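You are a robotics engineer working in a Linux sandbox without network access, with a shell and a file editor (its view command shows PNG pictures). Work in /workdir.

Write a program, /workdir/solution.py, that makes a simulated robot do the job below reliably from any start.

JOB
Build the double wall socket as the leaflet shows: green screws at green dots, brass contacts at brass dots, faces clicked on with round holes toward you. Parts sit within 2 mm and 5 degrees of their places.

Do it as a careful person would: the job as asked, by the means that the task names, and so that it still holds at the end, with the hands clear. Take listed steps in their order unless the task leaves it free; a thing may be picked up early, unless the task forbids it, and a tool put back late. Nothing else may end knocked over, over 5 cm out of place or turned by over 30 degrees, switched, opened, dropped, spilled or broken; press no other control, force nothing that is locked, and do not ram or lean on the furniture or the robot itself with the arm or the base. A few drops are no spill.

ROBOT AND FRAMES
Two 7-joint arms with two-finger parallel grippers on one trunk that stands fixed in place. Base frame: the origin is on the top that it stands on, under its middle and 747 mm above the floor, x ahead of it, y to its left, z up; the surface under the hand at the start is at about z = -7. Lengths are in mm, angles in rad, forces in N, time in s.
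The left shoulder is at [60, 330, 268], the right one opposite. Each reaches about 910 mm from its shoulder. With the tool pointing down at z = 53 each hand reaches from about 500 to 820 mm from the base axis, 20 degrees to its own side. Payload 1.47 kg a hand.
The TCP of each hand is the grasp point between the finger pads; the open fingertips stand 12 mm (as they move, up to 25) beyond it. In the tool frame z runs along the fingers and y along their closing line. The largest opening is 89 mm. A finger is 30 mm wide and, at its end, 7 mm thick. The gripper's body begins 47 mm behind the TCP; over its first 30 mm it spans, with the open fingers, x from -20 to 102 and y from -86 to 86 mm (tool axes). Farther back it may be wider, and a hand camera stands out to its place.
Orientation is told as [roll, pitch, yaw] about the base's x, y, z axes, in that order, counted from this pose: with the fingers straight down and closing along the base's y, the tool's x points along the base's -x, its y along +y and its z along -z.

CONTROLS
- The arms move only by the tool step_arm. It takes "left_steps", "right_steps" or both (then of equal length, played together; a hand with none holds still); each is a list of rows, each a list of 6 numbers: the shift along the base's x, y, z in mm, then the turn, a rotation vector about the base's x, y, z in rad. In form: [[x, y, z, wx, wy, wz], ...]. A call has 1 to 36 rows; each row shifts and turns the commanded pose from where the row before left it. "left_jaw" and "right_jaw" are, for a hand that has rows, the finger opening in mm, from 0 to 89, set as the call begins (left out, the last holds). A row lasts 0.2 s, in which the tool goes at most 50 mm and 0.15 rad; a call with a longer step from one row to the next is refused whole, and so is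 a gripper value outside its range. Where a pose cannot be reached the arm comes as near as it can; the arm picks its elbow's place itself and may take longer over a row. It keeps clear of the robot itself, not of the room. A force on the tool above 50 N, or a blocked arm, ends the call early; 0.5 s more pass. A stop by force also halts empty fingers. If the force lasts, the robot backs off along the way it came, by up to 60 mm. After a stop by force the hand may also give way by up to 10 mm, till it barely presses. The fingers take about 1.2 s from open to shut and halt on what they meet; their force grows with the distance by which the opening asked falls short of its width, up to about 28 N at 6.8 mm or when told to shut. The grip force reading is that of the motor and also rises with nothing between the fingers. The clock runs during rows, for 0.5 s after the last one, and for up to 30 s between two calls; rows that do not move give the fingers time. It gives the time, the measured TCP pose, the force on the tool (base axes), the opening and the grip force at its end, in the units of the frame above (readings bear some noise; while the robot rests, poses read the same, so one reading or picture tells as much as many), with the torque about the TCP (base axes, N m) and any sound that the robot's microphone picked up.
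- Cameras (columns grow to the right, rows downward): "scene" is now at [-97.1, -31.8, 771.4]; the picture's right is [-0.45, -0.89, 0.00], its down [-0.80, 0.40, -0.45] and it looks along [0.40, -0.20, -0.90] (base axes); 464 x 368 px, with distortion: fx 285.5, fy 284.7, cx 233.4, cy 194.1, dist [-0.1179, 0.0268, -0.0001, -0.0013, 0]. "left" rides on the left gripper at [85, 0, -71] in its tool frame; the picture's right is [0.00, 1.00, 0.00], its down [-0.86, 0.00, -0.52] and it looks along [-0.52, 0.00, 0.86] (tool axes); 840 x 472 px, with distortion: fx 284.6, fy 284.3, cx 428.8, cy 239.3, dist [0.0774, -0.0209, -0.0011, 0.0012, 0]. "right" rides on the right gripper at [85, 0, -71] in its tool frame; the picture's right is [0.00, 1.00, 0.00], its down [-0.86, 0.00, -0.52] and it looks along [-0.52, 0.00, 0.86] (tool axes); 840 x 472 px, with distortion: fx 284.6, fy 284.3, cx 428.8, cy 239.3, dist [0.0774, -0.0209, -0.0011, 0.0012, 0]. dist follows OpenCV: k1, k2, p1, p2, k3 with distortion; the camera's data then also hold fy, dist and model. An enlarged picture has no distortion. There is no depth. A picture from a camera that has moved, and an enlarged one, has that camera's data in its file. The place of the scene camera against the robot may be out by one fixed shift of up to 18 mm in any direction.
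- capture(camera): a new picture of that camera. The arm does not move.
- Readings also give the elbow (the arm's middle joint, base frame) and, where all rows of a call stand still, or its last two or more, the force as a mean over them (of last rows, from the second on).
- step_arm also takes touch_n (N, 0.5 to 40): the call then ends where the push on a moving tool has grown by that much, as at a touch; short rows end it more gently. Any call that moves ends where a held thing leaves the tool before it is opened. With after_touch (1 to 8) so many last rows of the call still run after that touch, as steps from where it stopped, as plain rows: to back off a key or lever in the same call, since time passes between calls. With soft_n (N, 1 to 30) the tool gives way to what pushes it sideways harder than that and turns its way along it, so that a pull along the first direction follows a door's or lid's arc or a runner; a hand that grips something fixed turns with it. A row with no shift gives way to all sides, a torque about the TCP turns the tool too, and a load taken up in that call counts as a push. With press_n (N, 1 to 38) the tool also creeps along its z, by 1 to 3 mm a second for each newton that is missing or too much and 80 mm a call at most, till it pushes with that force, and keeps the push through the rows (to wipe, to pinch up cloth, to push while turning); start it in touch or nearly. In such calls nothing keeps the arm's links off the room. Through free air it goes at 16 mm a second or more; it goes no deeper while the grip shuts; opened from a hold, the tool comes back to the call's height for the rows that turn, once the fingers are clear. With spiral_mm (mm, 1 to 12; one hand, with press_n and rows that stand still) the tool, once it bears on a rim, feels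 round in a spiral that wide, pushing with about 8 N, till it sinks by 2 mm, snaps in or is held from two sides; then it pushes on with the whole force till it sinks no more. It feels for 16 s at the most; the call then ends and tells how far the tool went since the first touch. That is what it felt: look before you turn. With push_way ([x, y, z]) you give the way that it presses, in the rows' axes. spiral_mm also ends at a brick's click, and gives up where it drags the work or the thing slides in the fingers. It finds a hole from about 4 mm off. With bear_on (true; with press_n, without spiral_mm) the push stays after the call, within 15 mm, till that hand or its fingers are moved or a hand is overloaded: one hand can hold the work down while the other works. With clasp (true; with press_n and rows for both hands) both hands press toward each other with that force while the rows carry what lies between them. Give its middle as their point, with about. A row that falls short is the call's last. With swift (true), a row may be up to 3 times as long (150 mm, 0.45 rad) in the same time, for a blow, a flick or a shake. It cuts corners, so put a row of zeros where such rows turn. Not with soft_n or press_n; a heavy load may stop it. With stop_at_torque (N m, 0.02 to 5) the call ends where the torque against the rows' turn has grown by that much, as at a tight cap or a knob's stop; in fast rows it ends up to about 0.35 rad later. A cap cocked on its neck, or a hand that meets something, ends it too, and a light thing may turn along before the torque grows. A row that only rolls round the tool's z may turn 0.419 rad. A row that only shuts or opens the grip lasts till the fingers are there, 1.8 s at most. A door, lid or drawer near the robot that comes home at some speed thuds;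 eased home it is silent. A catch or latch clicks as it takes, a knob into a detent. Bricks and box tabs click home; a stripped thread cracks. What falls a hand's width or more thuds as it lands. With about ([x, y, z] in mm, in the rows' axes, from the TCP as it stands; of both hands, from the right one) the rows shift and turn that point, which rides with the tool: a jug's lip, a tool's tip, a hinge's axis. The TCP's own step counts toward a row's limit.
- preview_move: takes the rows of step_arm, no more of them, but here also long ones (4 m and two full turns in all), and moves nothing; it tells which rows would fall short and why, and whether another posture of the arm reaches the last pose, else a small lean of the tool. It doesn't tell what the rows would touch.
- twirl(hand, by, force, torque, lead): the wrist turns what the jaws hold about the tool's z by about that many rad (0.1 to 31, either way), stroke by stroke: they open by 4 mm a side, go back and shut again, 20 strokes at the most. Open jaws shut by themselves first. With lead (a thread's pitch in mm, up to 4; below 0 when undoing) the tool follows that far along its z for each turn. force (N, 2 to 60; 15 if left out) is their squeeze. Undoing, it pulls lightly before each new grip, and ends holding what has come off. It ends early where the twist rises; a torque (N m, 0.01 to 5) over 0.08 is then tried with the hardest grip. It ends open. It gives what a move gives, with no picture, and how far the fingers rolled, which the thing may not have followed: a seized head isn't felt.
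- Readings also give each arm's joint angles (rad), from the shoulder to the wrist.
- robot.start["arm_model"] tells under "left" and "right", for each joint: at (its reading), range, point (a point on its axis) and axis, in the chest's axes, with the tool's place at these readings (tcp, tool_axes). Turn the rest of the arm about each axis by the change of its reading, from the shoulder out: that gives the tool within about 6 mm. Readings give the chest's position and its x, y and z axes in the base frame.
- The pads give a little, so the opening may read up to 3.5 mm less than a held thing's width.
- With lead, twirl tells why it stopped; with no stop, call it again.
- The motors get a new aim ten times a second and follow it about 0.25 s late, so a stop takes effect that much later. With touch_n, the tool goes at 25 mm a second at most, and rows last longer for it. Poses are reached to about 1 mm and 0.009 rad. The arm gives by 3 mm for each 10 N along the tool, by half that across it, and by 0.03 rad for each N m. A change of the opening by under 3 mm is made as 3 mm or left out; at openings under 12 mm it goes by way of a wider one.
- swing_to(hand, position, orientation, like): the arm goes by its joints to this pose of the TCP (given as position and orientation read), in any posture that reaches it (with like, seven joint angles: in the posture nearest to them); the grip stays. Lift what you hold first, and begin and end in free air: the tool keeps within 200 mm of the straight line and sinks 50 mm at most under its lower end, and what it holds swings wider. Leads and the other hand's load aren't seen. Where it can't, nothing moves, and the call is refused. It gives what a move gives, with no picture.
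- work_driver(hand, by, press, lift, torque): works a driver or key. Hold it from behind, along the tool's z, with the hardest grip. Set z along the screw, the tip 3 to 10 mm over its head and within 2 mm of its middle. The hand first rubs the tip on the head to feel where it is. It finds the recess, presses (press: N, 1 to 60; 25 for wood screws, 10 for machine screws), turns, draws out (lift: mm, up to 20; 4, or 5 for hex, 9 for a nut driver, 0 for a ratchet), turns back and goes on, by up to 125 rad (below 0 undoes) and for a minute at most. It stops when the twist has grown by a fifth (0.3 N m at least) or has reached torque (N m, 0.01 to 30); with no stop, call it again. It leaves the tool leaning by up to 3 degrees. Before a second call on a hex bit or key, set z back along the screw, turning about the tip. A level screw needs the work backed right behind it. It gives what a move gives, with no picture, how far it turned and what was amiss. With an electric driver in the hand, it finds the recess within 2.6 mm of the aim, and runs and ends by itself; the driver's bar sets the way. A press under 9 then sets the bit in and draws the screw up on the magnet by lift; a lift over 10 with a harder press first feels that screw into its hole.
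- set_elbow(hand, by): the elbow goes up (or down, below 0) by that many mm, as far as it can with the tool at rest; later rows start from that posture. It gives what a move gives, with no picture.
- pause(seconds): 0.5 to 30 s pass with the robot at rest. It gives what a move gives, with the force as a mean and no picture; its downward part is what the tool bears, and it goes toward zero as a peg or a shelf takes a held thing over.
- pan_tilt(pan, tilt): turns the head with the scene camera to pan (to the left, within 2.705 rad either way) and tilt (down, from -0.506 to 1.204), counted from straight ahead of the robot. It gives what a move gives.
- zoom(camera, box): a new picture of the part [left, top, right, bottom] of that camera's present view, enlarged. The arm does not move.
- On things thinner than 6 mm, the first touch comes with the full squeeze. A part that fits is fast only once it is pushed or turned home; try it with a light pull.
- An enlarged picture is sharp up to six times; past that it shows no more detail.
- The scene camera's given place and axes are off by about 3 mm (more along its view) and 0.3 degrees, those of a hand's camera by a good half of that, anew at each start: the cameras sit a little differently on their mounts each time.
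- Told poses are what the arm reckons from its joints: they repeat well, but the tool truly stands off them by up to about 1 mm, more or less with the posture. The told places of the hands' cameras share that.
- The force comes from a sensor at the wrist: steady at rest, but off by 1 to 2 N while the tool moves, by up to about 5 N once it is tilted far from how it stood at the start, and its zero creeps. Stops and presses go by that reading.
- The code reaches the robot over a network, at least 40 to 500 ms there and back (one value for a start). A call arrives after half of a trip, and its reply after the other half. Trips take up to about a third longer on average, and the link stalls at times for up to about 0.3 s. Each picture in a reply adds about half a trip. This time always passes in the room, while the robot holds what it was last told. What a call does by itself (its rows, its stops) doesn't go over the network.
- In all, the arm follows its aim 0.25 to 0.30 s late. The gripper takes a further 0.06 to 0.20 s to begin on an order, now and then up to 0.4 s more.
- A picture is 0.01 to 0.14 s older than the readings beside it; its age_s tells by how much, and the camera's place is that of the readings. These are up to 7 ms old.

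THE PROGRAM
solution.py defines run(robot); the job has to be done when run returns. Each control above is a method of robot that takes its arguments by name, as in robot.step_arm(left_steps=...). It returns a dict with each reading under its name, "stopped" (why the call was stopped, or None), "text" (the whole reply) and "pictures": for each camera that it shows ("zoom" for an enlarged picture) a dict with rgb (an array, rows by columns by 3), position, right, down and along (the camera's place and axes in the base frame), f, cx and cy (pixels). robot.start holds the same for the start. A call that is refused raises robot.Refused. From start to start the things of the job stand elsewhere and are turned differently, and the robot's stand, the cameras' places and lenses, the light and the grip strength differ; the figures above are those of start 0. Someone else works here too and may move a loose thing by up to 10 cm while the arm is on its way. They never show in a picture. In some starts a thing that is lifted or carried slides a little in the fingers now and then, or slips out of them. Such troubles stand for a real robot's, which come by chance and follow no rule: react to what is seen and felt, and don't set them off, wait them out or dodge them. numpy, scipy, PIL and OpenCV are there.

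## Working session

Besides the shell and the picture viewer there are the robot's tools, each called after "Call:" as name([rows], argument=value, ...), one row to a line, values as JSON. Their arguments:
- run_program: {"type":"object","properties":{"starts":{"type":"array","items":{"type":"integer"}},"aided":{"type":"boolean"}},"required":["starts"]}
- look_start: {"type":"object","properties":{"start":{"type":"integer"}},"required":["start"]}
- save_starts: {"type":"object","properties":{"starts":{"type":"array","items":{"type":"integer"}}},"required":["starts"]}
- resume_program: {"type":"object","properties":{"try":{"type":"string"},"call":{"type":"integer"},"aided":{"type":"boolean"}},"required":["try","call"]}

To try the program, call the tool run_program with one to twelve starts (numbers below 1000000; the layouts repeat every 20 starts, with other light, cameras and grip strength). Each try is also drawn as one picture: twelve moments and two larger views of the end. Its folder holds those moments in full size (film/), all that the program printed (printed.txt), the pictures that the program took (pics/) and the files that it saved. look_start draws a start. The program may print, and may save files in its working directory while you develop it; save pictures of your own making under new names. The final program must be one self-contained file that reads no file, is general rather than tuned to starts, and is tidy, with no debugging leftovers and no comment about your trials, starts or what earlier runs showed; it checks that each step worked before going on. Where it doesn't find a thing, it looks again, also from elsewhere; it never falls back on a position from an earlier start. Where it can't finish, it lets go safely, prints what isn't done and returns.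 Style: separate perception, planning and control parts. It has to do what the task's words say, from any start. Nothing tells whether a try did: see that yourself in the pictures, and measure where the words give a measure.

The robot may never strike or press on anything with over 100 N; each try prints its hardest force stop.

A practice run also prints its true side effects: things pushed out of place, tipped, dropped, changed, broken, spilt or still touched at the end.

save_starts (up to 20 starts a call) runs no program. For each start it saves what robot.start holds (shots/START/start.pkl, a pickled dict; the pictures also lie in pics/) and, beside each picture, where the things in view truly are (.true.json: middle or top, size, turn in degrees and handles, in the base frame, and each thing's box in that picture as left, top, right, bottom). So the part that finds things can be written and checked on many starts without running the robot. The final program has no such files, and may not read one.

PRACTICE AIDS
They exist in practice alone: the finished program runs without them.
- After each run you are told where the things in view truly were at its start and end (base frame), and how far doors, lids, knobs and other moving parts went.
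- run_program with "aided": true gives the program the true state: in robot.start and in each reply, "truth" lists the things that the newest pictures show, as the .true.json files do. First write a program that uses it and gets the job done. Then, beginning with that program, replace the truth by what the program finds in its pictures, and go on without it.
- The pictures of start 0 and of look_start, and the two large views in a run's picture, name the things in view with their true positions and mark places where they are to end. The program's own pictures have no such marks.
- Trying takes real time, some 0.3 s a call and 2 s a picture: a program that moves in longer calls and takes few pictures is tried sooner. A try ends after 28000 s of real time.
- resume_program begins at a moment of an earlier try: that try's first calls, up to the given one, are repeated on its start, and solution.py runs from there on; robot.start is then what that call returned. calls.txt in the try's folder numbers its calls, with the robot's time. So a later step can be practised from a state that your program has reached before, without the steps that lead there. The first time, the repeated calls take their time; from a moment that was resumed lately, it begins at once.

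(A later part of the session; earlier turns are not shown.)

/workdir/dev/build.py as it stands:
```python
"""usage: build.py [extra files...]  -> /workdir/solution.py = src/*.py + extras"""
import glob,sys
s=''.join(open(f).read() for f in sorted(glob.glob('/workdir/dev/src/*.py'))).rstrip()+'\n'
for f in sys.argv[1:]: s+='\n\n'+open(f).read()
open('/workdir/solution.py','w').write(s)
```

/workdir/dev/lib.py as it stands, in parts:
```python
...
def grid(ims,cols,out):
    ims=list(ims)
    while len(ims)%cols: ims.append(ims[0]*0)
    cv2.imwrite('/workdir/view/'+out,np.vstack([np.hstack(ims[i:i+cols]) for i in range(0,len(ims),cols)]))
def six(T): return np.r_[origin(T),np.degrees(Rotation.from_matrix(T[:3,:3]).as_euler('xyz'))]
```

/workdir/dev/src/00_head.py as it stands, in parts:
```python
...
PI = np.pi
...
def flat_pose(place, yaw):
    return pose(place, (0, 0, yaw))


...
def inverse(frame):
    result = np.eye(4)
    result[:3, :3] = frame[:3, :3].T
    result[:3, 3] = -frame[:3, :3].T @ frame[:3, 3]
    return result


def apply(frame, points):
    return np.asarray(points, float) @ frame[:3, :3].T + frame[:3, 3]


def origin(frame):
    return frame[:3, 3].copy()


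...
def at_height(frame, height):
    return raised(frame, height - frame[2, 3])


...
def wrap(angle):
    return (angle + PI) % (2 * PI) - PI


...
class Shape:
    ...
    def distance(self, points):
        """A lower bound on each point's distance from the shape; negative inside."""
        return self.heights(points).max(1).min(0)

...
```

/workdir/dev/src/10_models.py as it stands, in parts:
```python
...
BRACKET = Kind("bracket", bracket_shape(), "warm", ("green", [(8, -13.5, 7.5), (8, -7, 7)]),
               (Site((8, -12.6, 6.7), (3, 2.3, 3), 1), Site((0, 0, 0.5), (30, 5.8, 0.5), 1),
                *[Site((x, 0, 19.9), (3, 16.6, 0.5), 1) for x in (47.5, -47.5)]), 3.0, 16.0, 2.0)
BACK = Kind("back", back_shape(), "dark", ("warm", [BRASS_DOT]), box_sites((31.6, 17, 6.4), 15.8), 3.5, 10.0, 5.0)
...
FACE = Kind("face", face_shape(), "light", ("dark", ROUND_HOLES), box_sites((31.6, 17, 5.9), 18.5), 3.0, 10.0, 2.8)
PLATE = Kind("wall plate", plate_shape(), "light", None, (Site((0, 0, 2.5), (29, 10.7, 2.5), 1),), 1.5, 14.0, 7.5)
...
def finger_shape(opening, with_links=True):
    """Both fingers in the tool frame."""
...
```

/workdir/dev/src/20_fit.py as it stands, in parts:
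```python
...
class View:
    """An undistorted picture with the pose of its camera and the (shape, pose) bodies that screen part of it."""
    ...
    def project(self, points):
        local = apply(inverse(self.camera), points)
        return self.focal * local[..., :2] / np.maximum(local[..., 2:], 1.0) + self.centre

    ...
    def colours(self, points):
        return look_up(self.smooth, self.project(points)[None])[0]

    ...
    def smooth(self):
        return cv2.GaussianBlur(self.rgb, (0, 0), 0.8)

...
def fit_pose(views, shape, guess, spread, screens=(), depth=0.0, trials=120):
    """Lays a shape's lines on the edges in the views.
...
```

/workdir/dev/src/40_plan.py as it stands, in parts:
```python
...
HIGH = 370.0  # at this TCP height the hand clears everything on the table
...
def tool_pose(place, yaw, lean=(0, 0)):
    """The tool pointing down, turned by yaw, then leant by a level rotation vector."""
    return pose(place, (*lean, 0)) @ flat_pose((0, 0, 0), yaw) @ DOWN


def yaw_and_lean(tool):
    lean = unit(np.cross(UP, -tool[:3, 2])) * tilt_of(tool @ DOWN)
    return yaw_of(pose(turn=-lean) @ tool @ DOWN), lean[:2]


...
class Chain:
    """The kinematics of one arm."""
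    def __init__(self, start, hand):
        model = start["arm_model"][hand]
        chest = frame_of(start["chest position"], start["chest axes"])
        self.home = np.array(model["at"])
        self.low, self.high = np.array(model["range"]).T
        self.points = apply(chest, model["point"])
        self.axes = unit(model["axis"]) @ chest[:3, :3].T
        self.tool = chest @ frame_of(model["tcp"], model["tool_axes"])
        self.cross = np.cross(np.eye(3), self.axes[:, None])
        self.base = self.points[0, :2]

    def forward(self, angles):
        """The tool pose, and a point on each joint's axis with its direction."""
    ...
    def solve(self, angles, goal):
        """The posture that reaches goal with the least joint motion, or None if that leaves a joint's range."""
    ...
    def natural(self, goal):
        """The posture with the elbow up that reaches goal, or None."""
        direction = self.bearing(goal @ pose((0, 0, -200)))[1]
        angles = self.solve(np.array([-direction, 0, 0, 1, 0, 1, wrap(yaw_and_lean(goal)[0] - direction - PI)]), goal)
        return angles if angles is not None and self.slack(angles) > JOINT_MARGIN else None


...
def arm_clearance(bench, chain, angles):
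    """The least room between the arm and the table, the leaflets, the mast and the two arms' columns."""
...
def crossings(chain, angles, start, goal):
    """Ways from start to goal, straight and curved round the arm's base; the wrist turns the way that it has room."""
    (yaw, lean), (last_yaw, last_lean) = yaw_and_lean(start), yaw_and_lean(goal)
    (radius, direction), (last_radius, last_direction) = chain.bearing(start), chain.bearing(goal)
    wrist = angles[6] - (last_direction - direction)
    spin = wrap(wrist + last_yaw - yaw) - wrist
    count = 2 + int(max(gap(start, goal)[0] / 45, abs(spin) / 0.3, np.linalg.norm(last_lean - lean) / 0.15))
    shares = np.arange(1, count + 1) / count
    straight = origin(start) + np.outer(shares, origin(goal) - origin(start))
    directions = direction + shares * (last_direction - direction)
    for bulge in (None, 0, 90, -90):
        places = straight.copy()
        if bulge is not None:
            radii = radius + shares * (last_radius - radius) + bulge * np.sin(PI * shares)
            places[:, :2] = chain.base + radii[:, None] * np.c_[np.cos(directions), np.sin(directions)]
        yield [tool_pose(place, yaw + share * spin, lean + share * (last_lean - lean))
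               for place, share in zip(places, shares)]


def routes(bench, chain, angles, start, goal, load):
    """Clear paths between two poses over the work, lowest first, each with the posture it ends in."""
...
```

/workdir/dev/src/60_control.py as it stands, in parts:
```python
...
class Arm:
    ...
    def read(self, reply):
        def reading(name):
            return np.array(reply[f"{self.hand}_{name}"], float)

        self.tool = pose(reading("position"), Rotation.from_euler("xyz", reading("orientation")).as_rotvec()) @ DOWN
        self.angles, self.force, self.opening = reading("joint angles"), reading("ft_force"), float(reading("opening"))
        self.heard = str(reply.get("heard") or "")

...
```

```bash
cd /workdir/dev && cat ../runs/013_start0/calls.txt | tail -12 | tr '\n' ';'; python3 - <<'E'
from lib import *
from types import SimpleNamespace as NS
bench=NS(table=-5,leaflets=[])
for s in range(20):
    st=pickle.load(open(f'../shots/{s}/start.pkl','rb'));print(s,st['left_joint angles'],st['right_joint angles'])
st=pickle.load(open('../shots/18/start.pkl','rb'));c=Chain(st,'right');q=np.array(st['right_joint angles']);T=at_height(c.forward(q)[0],HIGH);q=c.solve(q,T)
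goal=tool_pose((120,-710,HIGH),PI/2)
for cr in list(crossings(c,q,T,goal))[1:2]:
    a=q
    for t in cr:
        a=c.solve(a,t)
        if a is None: print('none');break
        print(origin(t),a,arm_clearance(bench,c,a))
E
```

```text
55 85.0 s zoom;56 86.9 s step_arm;57 88.1 s step_arm;58 88.6 s zoom;59 90.5 s step_arm;60 91.7 s step_arm;61 92.2 s zoom;62 94.1 s step_arm;63 95.3 s step_arm;64 95.7 s zoom;65 96.5 s zoom;66 97.2 s capture;0 [0.846, 0.106, 0.033, 1.669, -0.003, 1.367, -2.264] [-1.531, -0.26, -0.016, 1.96, -0.005, 1.443, 1.597]
1 [1.079, -0.48, -0.417, 2.155, -0.192, 1.435, -2.412] [0.709, -0.136, -0.215, 2.112, -0.031, 1.162, -2.634]
2 [0.342, 0.037, 0.161, 1.778, -0.005, 1.328, -2.639] [1.368, -0.833, -1.054, 2.157, -0.7, 1.504, -2.583]
3 [1.19, -0.675, -0.71, 2.264, -0.424, 1.44, -2.482] [0.934, -0.351, -0.278, 2.079, -0.094, 1.401, -2.452]
4 [-0.831, -0.553, 0.307, 2.384, 0.166, 1.293, 2.531] [0.37, 0.274, 0.335, 1.567, -0.094, 1.314, -2.424]
5 [1.042, -0.658, -0.62, 2.288, -0.367, 1.426, -2.557] [0.939, -0.305, -0.267, 2.03, -0.08, 1.407, -2.443]
6 [0.88, -0.305, -0.216, 2.002, -0.065, 1.44, -2.459] [1.351, -0.833, -1.031, 2.054, -0.689, 1.592, -2.655]
7 [0.759, -0.227, -0.084, 1.988, -0.017, 1.377, -2.457] [1.215, -0.756, -0.876, 2.185, -0.557, 1.51, -2.606]
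8 [0.867, -0.271, -0.4, 2.098, -0.108, 1.293, -2.632] [1.124, -0.543, -0.653, 2.204, -0.325, 1.395, -2.538]
9 [0.639, -0.23, 0.019, 1.95, 0.007, 1.421, -2.484] [1.768, -0.955, -1.267, 1.906, -0.895, 1.611, -2.496]
10 [-1.183, -0.262, -0.058, 1.965, -0.014, 1.438, 1.906] [0.599, 0.208, 0.145, 1.592, -0.03, 1.344, -2.393]
11 [-1.429, -0.4, 0.97, 1.878, 0.328, 1.501, 2.621] [0.632, -0.19, 0.049, 2.053, 0.009, 1.279, -2.463]
12 [-1.391, -0.269, 0.124, 2.08, 0.035, 1.33, 1.861] [0.728, 0.312, 0.079, 1.546, -0.024, 1.283, -2.332]
13 [0.176, 0.176, 0.361, 1.723, -0.065, 1.253, -2.588] [-1.14, -0.33, 0.705, 2.222, 0.227, 1.183, 2.594]
14 [0.426, -0.021, 0.145, 1.93, 0.003, 1.23, -2.573] [1.086, -0.705, -0.621, 2.218, -0.387, 1.532, -2.538]
15 [-0.956, -0.347, 0.454, 2.124, 0.155, 1.335, 2.58] [0.695, 0.279, 0.087, 1.625, -0.026, 1.239, -2.356]
16 [1.23, -0.545, -0.723, 2.185, -0.354, 1.395, -2.492] [0.827, -0.152, -0.328, 2.1, -0.052, 1.187, -2.618]
17 [0.777, -0.4, -0.169, 2.073, -0.066, 1.464, -2.517] [1.129, -0.511, -0.667, 2.234, -0.318, 1.335, -2.538]
18 [0.829, -0.227, -0.363, 2.154, -0.086, 1.203, -2.637] [1.672, -0.52, -1.079, 2.009, -0.459, 1.414, -2.41]
19 [0.855, -0.297, -0.201, 2.128, -0.061, 1.306, -2.463] [1.211, -0.843, -0.871, 2.224, -0.609, 1.55, -2.583]
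[ 469.33 -237.98  370.  ] [ 1.66 -0.56 -1.06  1.81 -0.48  1.63 -2.6 ] 294.55264510622305
[ 474.8  -286.55  370.  ] [ 1.62 -0.65 -1.06  1.81 -0.56  1.67 -2.75] 292.2318492728777
[ 474.56 -335.13  370.  ] [ 1.56 -0.73 -1.05  1.81 -0.63  1.72 -2.91] 294.2219539785801
none
```

```bash
cd /workdir/dev && cat > ed.py <<'E'
import glob
def sub(old,new,count=1):
    hits=[f for f in sorted(glob.glob('/workdir/dev/src/*.py')) if old in open(f).read()]
    assert len(hits)==1,(len(hits),old)
    s=open(hits[0]).read();assert count is None or s.count(old)==count,(s.count(old),old)
    open(hits[0],'w').write(s.replace(old,new))
def between(start,end,new):
    hits=[f for f in sorted(glob.glob('/workdir/dev/src/*.py')) if start in open(f).read()]
    assert len(hits)==1,(len(hits),start)
    s=open(hits[0]).read();assert s.count(start)==1,start;i=s.index(start);j=s.index(end,i+1) if end else len(s)
    open(hits[0],'w').write(s[:i]+new+s[j:])
E
python3 - <<'E'
from ed import *
sub("""        self.base = self.points[0, :2]
""","""        self.base = self.points[0, :2]
        self.sense = -np.sign(self.axes[0, 2])  # the two arms count their upright joints in opposite ways
""")
sub("""        angles = self.solve(np.array([-direction, 0, 0, 1, 0, 1, wrap(yaw_and_lean(goal)[0] - direction - PI)]), goal)
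""","""        wrist = wrap(yaw_and_lean(goal)[0] - direction - PI)
        angles = self.solve(np.array([-self.sense * direction, 0, 0, 2.2, 0, 1, self.sense * wrist]), goal)
""")
sub("wrist = angles[6] - (last","wrist = chain.sense * angles[6] - (last")
E
python3 - <<'E'
from lib import *
from types import SimpleNamespace as NS
bench=NS(table=-5,leaflets=[])
for s in range(20):
  for h,sd in(('left',1),('right',-1)):
    st=pickle.load(open(f'../shots/{s}/start.pkl','rb'));c=Chain(st,h);q=np.array(st[h+'_joint angles']);T=at_height(c.forward(q)[0],HIGH);q=c.solve(q,T)
    goal=tool_pose((120,sd*710,HIGH),-sd*PI/2)
    r=next(routes(bench,c,q,T,goal,finger_shape(89.,False).corners),None)
    if r is None or s in(9,18):print(s,h,r and r[1],c.natural(goal))
for r in (100,150,200,250,400,600,700,750):print(r,c.natural(tool_pose((60+r,-330,20),PI)))
E
python3 build.py x_collect.py
```

```text
9 left [-0.87 -0.35 -0.44  1.94 -0.15  1.51  0.3 ] [-1.41 -0.31 -0.    1.95 -0.    1.5   0.16]
9 right [-0.11 -0.64 -0.9   1.92 -0.49  1.65  0.62] [-1.41 -0.31  0.    1.95  0.    1.5   0.16]
18 left [-0.66 -0.39 -0.59  1.94 -0.21  1.53  0.36] [-1.41 -0.31  0.    1.95 -0.    1.5   0.16]
18 right [-0.19 -0.58 -0.87  1.92 -0.44  1.62  0.58] [-1.41 -0.31 -0.    1.95 -0.    1.5   0.16]
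100 None
150 None
200 None
250 [-0.   -0.21  0.    3.02 -0.    0.33 -0.  ]
400 [-0.    0.2   0.    2.51 -0.    0.44 -0.  ]
600 [-0.    0.7  -0.    1.67 -0.    0.77 -0.  ]
700 [-0.    1.09  0.    0.96 -0.    1.09 -0.  ]
750 None
```

Call:
run_program(starts=[0,3,4,9,14,18], aided=true)

```text
start 0: the program ran to its end; ended at 127 s after 84 calls; force stops 0; side effects: none; picture: runs/014_start0/film.png
truly, at the start (base frame, mm): socket bracket middle [331.0, -28.0, 3.0], turned -36.0 degrees; socket back middle [435.0, 137.0, 1.0], turned -6.0 degrees; brass contact middle [217.0, -330.0, 8.0], turned -10.0 degrees; tinned contact middle [206.0, -389.0, 8.0], turned -10.0 degrees; socket bracket middle [264.0, 107.0, 3.0], turned -176.0 degrees; socket back middle [112.0, -144.0, 1.0], turned 61.0 degrees; brass contact middle [211.0, -359.0, 8.0], turned -10.0 degrees; tinned contact middle [200.0, -418.0, 8.0], turned -10.0 degrees; wall plate middle [201.0, -551.0, 16.0], turned 47.0 degrees; socket face middle [158.0, -493.0, 2.0], turned 157.0 degrees; socket face middle [447.0, 12.0, 2.0], turned 109.0 degrees; zinc bracket middle [143.0, -639.0, 3.0], turned -79.0 degrees; leaflet middle [588.0, -275.0, 126.0], turned -101.0 degrees; zinc bracket middle [222.0, -627.0, 3.0], turned 87.0 degrees; bare zinc bracket middle [305.0, -819.0, 3.0], turned -7.0 degrees; zinc bracket middle [329.0, -742.0, 3.0], turned 178.0 degrees
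truly, at the end (base frame, mm): socket bracket middle [331.0, -28.0, 3.0], turned -36.0 degrees; socket back middle [435.0, 137.0, 1.0], turned -6.0 degrees; brass contact middle [217.0, -330.0, 8.0], turned -10.0 degrees; tinned contact middle [206.0, -389.0, 8.0], turned -10.0 degrees; socket bracket middle [264.0, 107.0, 3.0], turned -176.0 degrees; socket back middle [112.0, -144.0, 1.0], turned 61.0 degrees; brass contact middle [211.0, -359.0, 8.0], turned -10.0 degrees; tinned contact middle [200.0, -418.0, 8.0], turned -10.0 degrees; wall plate middle [201.0, -551.0, 16.0], turned 47.0 degrees; socket face middle [158.0, -493.0, 2.0], turned 157.0 degrees; socket face middle [447.0, 12.0, 2.0], turned 109.0 degrees; leaflet middle [588.0, -275.0, 126.0], turned -101.0 degrees
left [ 6.540e-01 -2.349e+00 -9.010e-01  2.000e-03 -1.000e-03  0.000e+00] 9.8
right [ 2.653e+00 -6.500e-01  2.051e+00  1.000e-03 -0.000e+00  1.000e-03] 16.7

start 3: the program ran to its end; ended at 110 s after 85 calls; force stops 0; side effects: none; picture: runs/014_start3/film.png
truly, at the start (base frame, mm): socket bracket middle [275.0, 214.0, 1.0], turned 23.0 degrees; socket back middle [208.0, 402.0, -1.0], turned -105.0 degrees; brass contact middle [299.0, -109.0, 6.0], turned 12.0 degrees; tinned contact middle [311.0, -168.0, 6.0], turned 12.0 degrees; socket bracket middle [239.0, 324.0, 1.0], turned -168.0 degrees; socket back middle [161.0, 117.0, -1.0], turned -73.0 degrees; brass contact middle [305.0, -139.0, 6.0], turned 12.0 degrees; tinned contact middle [317.0, -198.0, 6.0], turned 12.0 degrees; wall plate middle [229.0, -414.0, 13.0], turned 49.0 degrees; socket face middle [141.0, -402.0, 0.0], turned -156.0 degrees; socket face middle [367.0, 458.0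, 0.0], turned 92.0 degrees; leaflet middle [522.0, 183.0, 123.0], turned -97.0 degrees; zinc bracket middle [534.0, -362.0, 1.0], turned 26.0 degrees; zinc bracket middle [294.0, -407.0, 1.0], turned 121.0 degrees
truly, at the end (base frame, mm): socket bracket middle [275.0, 214.0, 1.0], turned 23.0 degrees; socket back middle [208.0, 402.0, -1.0], turned -105.0 degrees; socket bracket middle [239.0, 324.0, 1.0], turned -168.0 degrees; socket back middle [161.0, 117.0, -1.0], turned -73.0 degrees; tinned contact middle [317.0, -198.0, 6.0], turned 12.0 degrees; wall plate middle [229.0, -414.0, 13.0], turned 49.0 degrees; socket face middle [141.0, -402.0, 0.0], turned -156.0 degrees; socket face middle [367.0, 458.0, 0.0], turned 92.0 degrees; zinc bracket middle [534.0, -362.0, 1.0], turned 26.0 degrees; zinc bracket middle [294.0, -407.0, 1.0], turned 121.0 degrees; zinc bracket middle [557.0, -450.0, 1.0], turned -160.0 degrees; bare zinc bracket middle [563.0, -530.0, 1.0], turned 15.0 degrees; zinc bracket middle [235.0, -462.0, 1.0], turned -45.0 degrees
left [-1.129e+00  7.640e-01  2.053e+00  1.000e-03  2.000e-03  0.000e+00] 8.9
right [ 2.400e-01 -1.301e+00  1.076e+00  0.000e+00 -0.000e+00 -1.000e-03] 14.3

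start 4: the program ran to its end; ended at 119 s after 89 calls; force stops 0; side effects: none; picture: runs/014_start4/film.png
truly, at the start (base frame, mm): socket bracket middle [442.0, 289.0, 6.0], turned -14.0 degrees; socket back middle [469.0, 163.0, 3.0], turned -87.0 degrees; brass contact middle [283.0, 48.0, 10.0], turned -14.0 degrees; socket bracket middle [329.0, 353.0, 6.0], turned 143.0 degrees; socket back middle [581.0, 424.0, 3.0], turned 79.0 degrees; wall plate middle [164.0, -145.0, 10.0], turned 125.0 degrees; socket face middle [227.0, -155.0, 5.0], turned 89.0 degrees; socket face middle [169.0, 335.0, 5.0], turned -163.0 degrees; leaflet middle [642.0, 113.0, 128.0], turned -101.0 degrees; zinc bracket middle [385.0, -282.0, 6.0], turned 0.0 degrees
truly, at the end (base frame, mm): socket bracket middle [442.0, 289.0, 6.0], turned -14.0 degrees; socket back middle [469.0, 163.0, 3.0], turned -87.0 degrees; brass contact middle [283.0, 48.0, 10.0], turned -14.0 degrees; socket bracket middle [329.0, 353.0, 6.0], turned 143.0 degrees; socket back middle [581.0, 424.0, 3.0], turned 79.0 degrees; wall plate middle [164.0, -145.0, 10.0], turned 125.0 degrees; socket face middle [227.0, -155.0, 5.0], turned 89.0 degrees; socket face middle [169.0, 335.0, 5.0], turned -163.0 degrees; zinc bracket middle [385.0, -282.0, 6.0], turned 0.0 degrees; zinc bracket middle [368.0, -370.0, 6.0], turned 174.0 degrees; bare zinc bracket middle [338.0, -446.0, 6.0], turned -11.0 degrees; zinc bracket middle [265.0, -267.0, 6.0], turned 68.0 degrees; zinc bracket middle [314.0, -522.0, 6.0], turned -20.0 degrees; leaflet middle [475.0, -651.0, 128.0], turned -104.0 degrees; zinc bracket middle [186.0, -252.0, 6.0], turned -98.0 degrees
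left [-0.937 -0.068 -2.398  0.     0.     0.   ] 9.6
right [ 2.866e+00 -2.900e+00  2.836e+00  1.000e-03  3.000e-03 -0.000e+00] 15.0

start 9: the program ran to its end; ended at 135 s after 86 calls; force stops 0; side effects: none; picture: runs/014_start9/film.png
truly, at the start (base frame, mm): socket bracket middle [176.0, 26.0, 8.0], turned 52.0 degrees; socket back middle [399.0, 102.0, 6.0], turned -14.0 degrees; brass contact middle [298.0, -181.0, 13.0], turned 10.0 degrees; tinned contact middle [308.0, -240.0, 13.0], turned 10.0 degrees; socket bracket middle [140.0, 207.0, 8.0], turned -158.0 degrees; socket back middle [429.0, -106.0, 6.0], turned 120.0 degrees; brass contact middle [303.0, -211.0, 13.0], turned 10.0 degrees; tinned contact middle [313.0, -270.0, 13.0], turned 10.0 degrees; wall plate middle [424.0, -174.0, 19.0], turned -123.0 degrees; socket face middle [263.0, -383.0, 7.0], turned -100.0 degrees; socket face middle [424.0, 2.0, 7.0], turned -19.0 degrees; zinc bracket middle [527.0, -440.0, 8.0], turned 24.0 degrees; zinc bracket middle [411.0, -476.0, 8.0], turned 92.0 degrees; zinc bracket middle [548.0, -527.0, 8.0], turned -162.0 degrees; zinc bracket middle [333.0, -495.0, 8.0], turned -74.0 degrees; leaflet middle [623.0, -47.0, 131.0], turned -85.0 degrees
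truly, at the end (base frame, mm): socket bracket middle [176.0, 26.0, 8.0], turned 52.0 degrees; socket back middle [399.0, 102.0, 6.0], turned -14.0 degrees; brass contact middle [298.0, -181.0, 13.0], turned 10.0 degrees; tinned contact middle [308.0, -240.0, 13.0], turned 10.0 degrees; socket bracket middle [140.0, 207.0, 8.0], turned -158.0 degrees; socket back middle [429.0, -106.0, 6.0], turned 120.0 degrees; brass contact middle [303.0, -211.0, 13.0], turned 10.0 degrees; tinned contact middle [313.0, -270.0, 13.0], turned 10.0 degrees; wall plate middle [424.0, -174.0, 19.0], turned -123.0 degrees; socket face middle [263.0, -383.0, 7.0], turned -100.0 degrees; socket face middle [424.0, 2.0, 7.0], turned -19.0 degrees; zinc bracket middle [527.0, -440.0, 8.0], turned 24.0 degrees; zinc bracket middle [411.0, -476.0, 8.0], turned 92.0 degrees; zinc bracket middle [333.0, -495.0, 8.0], turned -74.0 degrees; zinc bracket middle [548.0, -527.0, 8.0], turned -162.0 degrees; leaflet middle [623.0, -47.0, 131.0], turned -85.0 degrees
left [-1.623e+00 -1.669e+00  2.964e+00  0.000e+00 -1.000e-03 -0.000e+00] 10.5
right [-5.220e-01 -2.927e+00  1.902e+00  0.000e+00  1.000e-03 -1.000e-03] 16.2

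start 14: the program ran to its end; ended at 104 s after 85 calls; force stops 0; side effects: none; picture: runs/014_start14/film.png
truly, at the start (base frame, mm): socket bracket middle [176.0, 39.0, 4.0], turned 9.0 degrees; socket back middle [481.0, 73.0, 2.0], turned 136.0 degrees; brass contact middle [246.0, -226.0, 9.0], turned -10.0 degrees; tinned contact middle [235.0, -285.0, 9.0], turned -10.0 degrees; socket bracket middle [204.0, 156.0, 4.0], turned -163.0 degrees; socket back middle [436.0, -141.0, 2.0], turned -158.0 degrees; brass contact middle [241.0, -256.0, 9.0], turned -10.0 degrees; tinned contact middle [230.0, -315.0, 9.0], turned -10.0 degrees; wall plate middle [352.0, -308.0, 14.0], turned -76.0 degrees; socket face middle [102.0, -244.0, 3.0], turned -41.0 degrees; socket face middle [434.0, 292.0, 3.0], turned 95.0 degrees; leaflet middle [627.0, -49.0, 126.0], turned -103.0 degrees; zinc bracket middle [373.0, -548.0, 4.0], turned 4.0 degrees; zinc bracket middle [252.0, -542.0, 4.0], turned 72.0 degrees
truly, at the end (base frame, mm): socket bracket middle [176.0, 39.0, 4.0], turned 9.0 degrees; socket back middle [481.0, 73.0, 2.0], turned 136.0 degrees; brass contact middle [246.0, -226.0, 9.0], turned -10.0 degrees; tinned contact middle [235.0, -285.0, 9.0], turned -10.0 degrees; socket bracket middle [204.0, 156.0, 4.0], turned -163.0 degrees; socket back middle [436.0, -141.0, 2.0], turned -158.0 degrees; brass contact middle [241.0, -256.0, 9.0], turned -10.0 degrees; tinned contact middle [230.0, -315.0, 9.0], turned -10.0 degrees; wall plate middle [352.0, -308.0, 14.0], turned -76.0 degrees; socket face middle [102.0, -244.0, 3.0], turned -41.0 degrees; socket face middle [434.0, 292.0, 3.0], turned 95.0 degrees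; zinc bracket middle [373.0, -548.0, 4.0], turned 4.0 degrees; leaflet middle [627.0, -49.0, 126.0], turned -103.0 degrees; zinc bracket middle [252.0, -542.0, 4.0], turned 72.0 degrees
left [-3.737e+00 -2.211e+00  1.380e-01  0.000e+00  1.000e-03 -2.000e-03] 8.1
right [ 5.750e-01  1.530e-01  3.248e+00  1.000e-03 -1.000e-03 -1.000e-03] 12.6

start 18: the program ran to its end; ended at 91 s after 86 calls; force stops 0; side effects: none; picture: runs/014_start18/film.png
truly, at the start (base frame, mm): socket bracket middle [250.0, 67.0, 3.0], turned -23.0 degrees; socket back middle [144.0, -42.0, 0.0], turned 165.0 degrees; brass contact middle [268.0, -220.0, 7.0], turned -4.0 degrees; tinned contact middle [263.0, -280.0, 7.0], turned -4.0 degrees; socket bracket middle [398.0, 176.0, 3.0], turned -152.0 degrees; socket back middle [143.0, 244.0, 0.0], turned 140.0 degrees; brass contact middle [265.0, -250.0, 7.0], turned -4.0 degrees; tinned contact middle [261.0, -310.0, 7.0], turned -4.0 degrees; wall plate middle [441.0, 26.0, 1.0], turned 174.0 degrees; socket face middle [335.0, -418.0, 2.0], turned 102.0 degrees; socket face middle [421.0, 295.0, 2.0], turned -44.0 degrees; leaflet middle [638.0, -101.0, 125.0], turned -96.0 degrees
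truly, at the end (base frame, mm): socket bracket middle [250.0, 67.0, 3.0], turned -23.0 degrees; socket back middle [144.0, -42.0, 0.0], turned 165.0 degrees; brass contact middle [268.0, -220.0, 7.0], turned -4.0 degrees; tinned contact middle [263.0, -280.0, 7.0], turned -4.0 degrees; socket bracket middle [398.0, 176.0, 3.0], turned -152.0 degrees; socket back middle [143.0, 244.0, 0.0], turned 140.0 degrees; brass contact middle [265.0, -250.0, 7.0], turned -4.0 degrees; tinned contact middle [261.0, -310.0, 7.0], turned -4.0 degrees; wall plate middle [441.0, 26.0, 1.0], turned 174.0 degrees; socket face middle [335.0, -418.0, 2.0], turned 102.0 degrees; socket face middle [421.0, 295.0, 2.0], turned -44.0 degrees; zinc bracket middle [425.0, -527.0, 3.0], turned 10.0 degrees; leaflet middle [638.0, -101.0, 125.0], turned -96.0 degrees; zinc bracket middle [304.0, -533.0, 3.0], turned 78.0 degrees
left [-1.294e+00 -4.200e-01  3.458e+00 -0.000e+00 -1.000e-03 -1.000e-03] 7.3
right [-0.246 -1.058 -0.537 -0.    -0.    -0.002] 11.8
```

```bash
cd /workdir/dev && cat >> lib.py <<'E'
def V(d):
    return View(dict(rgb=cv2.imdecode(d['jpg'],1),f=d['f'],cx=d['c'][0],cy=d['c'][1]),d['camera'],[(finger_shape(d['opening']),d['tool'])])
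def bgr(v,size=None):
    im=v.rgb[...,::-1].astype(np.uint8);return cv2.resize(im,size,interpolation=cv2.INTER_AREA) if size else im.copy()
E
python3 - <<'E'
from lib import *
o,t=pickle.load(open('../runs/014_start0/survey.pkl','rb'))
w=[V(d) for d in o if 'wide' in d['name']];print(w[0].rgb.shape,w[0].focal,w[0].centre)
c=[V(d) for d in o if 'close' in d['name']]
grid([bgr(v,(630,354)) for v in w+c[-2:]],3,'a.png')
E
```

```text
(475, 840, 3) 297.5 [426.6 239.7]
```

View /workdir/view/a.png

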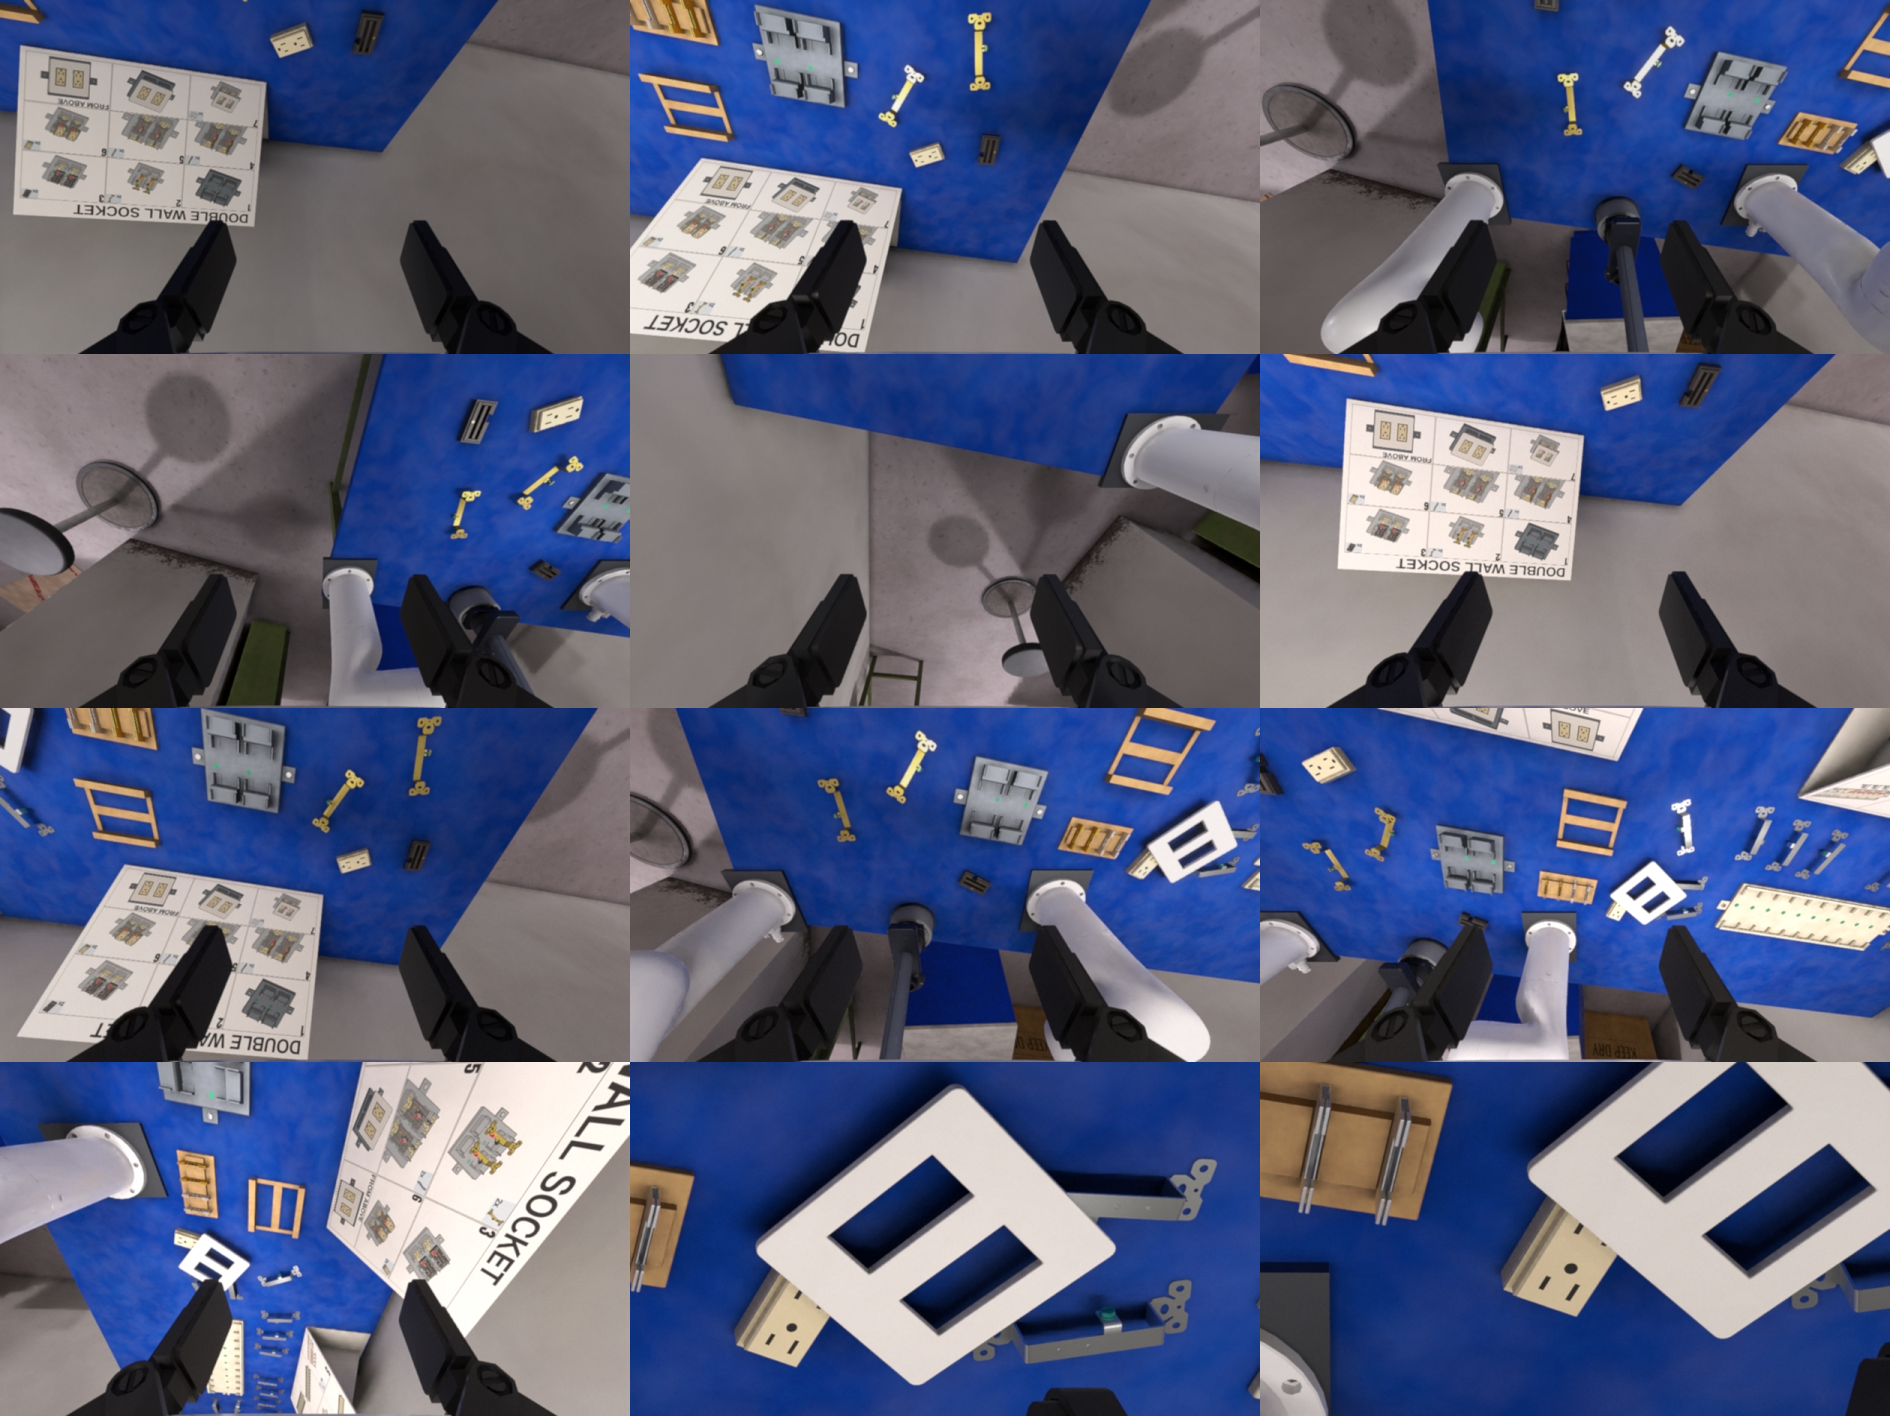

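```bash
cd /workdir/dev && python3 - <<'E'
from lib import *
K={'socket bracket':BRACKET,'socket back':BACK,'socket face':FACE,'wall plate':PLATE}
def feat(c,light):
    r,g,b=c.T;return np.c_[(r-b)/(r+b+10),(g-(r+b)/2)/(g+(r+b)/2+10),(r+g+b)/3/light]
for s in (0,3,4,9,14,18):
    o,t=pickle.load(open(f'../runs/014_start{s}/survey.pkl','rb'))
    for d in o:
        if d['name']!='close':continue
        v=V(d);t=d['thing'];k=K[t['name']];c=v.smooth[::4,::4].reshape(-1,3);tb=c[(c[:,2]-c[:,0])/(c[:,2]+c[:,0]+10)>.35];light=np.median(tb[:,2])
        G=flat_pose(np.array(t['centre'])-[0,0,k.shape.middle[2]],np.radians(t['yaw']+(90 if k is PLATE else 0)))
        t0=time.time();f=fit_pose([v],k.shape,G,(2,2,1,.1,.1,.04) if k is PLATE else (2,2,1,.01,.01,.04),depth=5);dt=time.time()-t0
        P=np.random.default_rng(0).uniform(-60,60,(3000,3));P[:,2]=k.shape.corners[:,2].max()-.3;P=P[k.shape.distance(P)<-.2]
        print(s,k.name[:7].ljust(7),(six(f.pose)-six(G)).round(1),round(f.support,2),np.median(feat(v.colours(apply(f.pose,P)),light),0),np.percentile(feat(tb,light)[:,0],[50,98]),int(light),round(dt,2))
E
```

```text
0 bracket [ 0.4  0.2  1.4 -0.   0.   0.4] 0.79 [0.02 0.   1.36] [-0.63 -0.51] 140 0.04
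0 back    [ 1.3  0.  -0.8  0.3 -0.3  0. ] 0.68 [ 0.06 -0.01  0.49] [-0.63 -0.53] 127 0.04
0 bracket [ 1.2 -0.5  1.2 -0.  -0.   0.1] 0.79 [0.33 0.09 1.28] [-0.63 -0.52] 129 0.02
0 face    [ 0.5 -0.4 -0.2 -0.2  0.1 -0.5] 0.78 [0.12 0.02 1.45] [-0.63 -0.52] 136 0.02
0 back    [-1.5 -0.9 -0.4  0.3  0.5 -0. ] 0.67 [ 0.06 -0.01  0.42] [-0.66 -0.51] 138 0.02
0 wall pl [-1.  -1.2 -1.7  0.3  1.1 -0.4] 0.84 [ 0.03 -0.    1.72] [-0.61 -0.5 ] 128 0.03
0 face    [ 0.  -1.3  0.5  0.2  0.1  0.3] 0.46 [0.14 0.02 1.56] [-0.65 -0.51] 115 0.02
3 bracket [-0.9  0.3 -0.4  0.2  0.  -0.3] 0.68 [0.32 0.09 0.87] [-0.64 -0.53] 153 0.02
3 back    [-2.5  1.4 -0.3 -0.3  0.2 -0.3] 0.64 [ 0.03 -0.    0.58] [-0.64 -0.54] 167 0.03
3 bracket [-1.9  1.4  0.5 -0.3 -0.2 -0.1] 0.68 [0.35 0.09 0.82] [-0.63 -0.53] 168 0.02
3 back    [-2.7  2.  -2.  -0.4  0.4 -0.2] 0.68 [ 0.04 -0.    0.48] [-0.64 -0.53] 172 0.03
3 face    [-2.5 -0.3 -1.5  0.2  0.1  0. ] 0.8 [0.1  0.03 1.51] [-0.64 -0.54] 154 0.02
3 wall pl [-0.3  1.3 -2.9 -0.3  1.1 -0.3] 0.84 [0.04 0.   1.63] [-0.63 -0.5 ] 128 0.02
3 face    [ 0.1  1.4 -0.9 -0.1  0.   0.1] 0.54 [0.14 0.03 1.51] [-0.62 -0.46] 126 0.02
4 bracket [-0.5  0.2 -0.6  0.1 -0.1 -0. ] 0.66 [0.33 0.08 0.83] [-0.64 -0.53] 149 0.02
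4 back    [-0.5  0.2 -0.5  0.2  0.2  0.4] 0.7 [ 0.03 -0.01  0.5 ] [-0.65 -0.53] 154 0.03
4 bracket [-1.1 -0.  -0.5 -0.1 -0.2  0. ] 0.68 [0.35 0.09 0.89] [-0.67 -0.56] 131 0.02
4 wall pl [-0.  -0.  -2.7  4.8  6.6  0.4] 0.87 [ 0.01 -0.    1.68] [-0.65 -0.53] 116 0.02
4 face    [-0.2 -0.1 -2.6  0.1  0.   0. ] 0.53 [ 0.   -0.    1.62] [-0.65 -0.54] 131 0.02
4 face    [-0.3  0.8 -1.7 -0.2  0.1  0.4] 0.81 [0.11 0.02 1.35] [-0.66 -0.55] 133 0.02
4 back    [-0.2 -0.  -1.8 -0.4 -0.3  0.3] 0.73 [ 0.04 -0.01  0.48] [-0.64 -0.55] 135 0.03
9 back    [-0.2  0.4 -0.8  0.2 -0.3  0.4] 0.72 [ 0.09 -0.    0.6 ] [-0.61 -0.49] 113 0.03
9 back    [ 0.5 -0.1 -0.1 -0.3  0.1  0.6] 0.4 [0.08 0.   0.69] [-0.61 -0.42] 86 0.03
9 wall pl [ 0.3 -0.3 -1.4 -0.1 -0.   0.6] 0.86 [0.07 0.01 1.87] [-0.6  -0.48] 96 0.03
9 face    [ 0.2  0.3 -0.1 -0.  -0.1 -0.1] 0.77 [0.16 0.03 1.55] [-0.62 -0.5 ] 119 0.02
9 bracket [ 0.2 -1.7  1.4  0.   0.1  0.2] 0.7 [0.38 0.08 0.95] [-0.63 -0.51] 116 0.02
9 bracket [ 0.1 -1.9  0.  -0.  -0.2  0.2] 0.66 [0.41 0.09 0.79] [-0.63 -0.51] 97 0.02
9 face    [ 0.2 -0.6 -0.3  0.1 -0.1 -0.6] 0.79 [0.12 0.04 1.44] [-0.62 -0.5 ] 137 0.02
14 back    [ 0.8 -0.3 -2.  -0.2  0.2  0.1] 0.66 [ 0.07 -0.01  0.52] [-0.63 -0.51] 130 0.03
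14 back    [-0.3 -0.4 -0.8 -0.   0.2  0.3] 0.67 [ 0.06 -0.01  0.52] [-0.63 -0.52] 139 0.03
14 face    [ 0.2  0.1 -0.9 -0.2 -0.   0.3] 0.82 [0.15 0.03 1.5 ] [-0.64 -0.55] 110 0.02
14 bracket [ 0.5 -1.4  0.7 -0.2 -0.1  0.4] 0.75 [0.35 0.08 0.86] [-0.65 -0.53] 130 0.02
14 bracket [ 0.7 -1.3  0.2  0.  -0.  -0.3] 0.72 [0.37 0.09 0.85] [-0.63 -0.51] 116 0.02
14 wall pl [ 0.9  0.2 -0.7  0.1  0.   0.5] 0.87 [0.01 0.   1.63] [-0.62 -0.49] 143 0.02
14 face    [-0.1 -1.5 -0.3 -0.3 -0.   0.4] 0.82 [0.13 0.02 1.41] [-0.68 -0.55] 136 0.02
18 bracket [-0.2  0.3  0.2 -0.1 -0.1 -0. ] 0.76 [0.39 0.09 0.96] [-0.64 -0.54] 102 0.02
18 wall pl [ 0.2 -0.1 -1.2 -5.7 -0.1  0. ] 0.9 [0.03 0.   1.78] [-0.64 -0.54] 106 0.03
18 face    [-0.2  0.6 -1.   0.2  0.2 -0.1] 0.81 [0.13 0.02 1.51] [-0.65 -0.55] 111 0.02
18 bracket [-0.3  2.   0.9  0.  -0.  -0.3] 0.8 [0.27 0.08 0.99] [-0.65 -0.53] 117 0.02
18 back    [-0.2  1.9 -0.8  0.  -0.3 -0.5] 0.64 [ 0.05 -0.01  0.49] [-0.67 -0.53] 123 0.03
18 back    [ 0.2  1.5  1.6 -0.1 -0.2  0.4] 0.6 [ 0.05 -0.01  0.5 ] [-0.64 -0.52] 106 0.03
18 face    [ 0.7  1.7 -2.5 -0.  -0.1  0. ] 0.84 [0.14 0.02 1.5 ] [-0.59 -0.49] 137 0.02
```

```bash
cd /workdir/dev && python3 - <<'E'
from lib import *
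from scipy.optimize import least_squares
o,t=pickle.load(open('../runs/014_start0/survey.pkl','rb'));print([k for k in t if k['name']=='leaflet'])
w=[V(d) for d in o if 'wide' in d['name']]
def tri(obs):
    return least_squares(lambda p:np.concatenate([w[i].project(p)-(np.array(uv)-[630*(i%3),354*(i//3)])*[840/630,475/354] for i,uv in obs]),[500,-200,0.]).x
A=tri([(0,(266,82)),(5,(1584,436)),(6,(320,894)),(1,(901,188))]);B=tri([(0,(21,45)),(5,(1347,399)),(6,(125,865)),(1,(701,158))])
C=tri([(0,(254,226)),(5,(1571,580))]);D=tri([(0,(13,214)),(5,(1338,568)),(6,(17,1035))]);E=tri([(0,(282,142)),(1,(896,246))])
T=flat_pose((A+B)/2,np.arctan2(*(A-B)[1::-1])-PI/2);print(six(T));print(apply(inverse(T),[A,B,C,D,E,[588,-275,126]]))
ims=[]
for s in (3,4,9,14,18):
    o,t=pickle.load(open(f'../runs/014_start{s}/survey.pkl','rb'));ims+=[bgr(V(d),(420,236)) for d in o if 'wide0' in d['name']]
grid(ims,4,'a.png')
E
```

```text
[{'name': 'leaflet', 'centre': [588.0, -275.0, 126.0], 'size': [420.0, 193.0, 265.0], 'yaw': -101.0, 'tilt': 0, 'foot_top_z': [-7.0, 259.0]}]
[ 497.71 -261.94   -5.42    0.      0.    -10.21]
[[   0.    211.81    1.15]
 [  -0.   -211.81   -1.15]
 [ 151.42  212.62  264.84]
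 [ 141.1  -204.32  264.13]
 [  73.9   240.09  101.09]
 [  91.18    3.15  131.42]]
```

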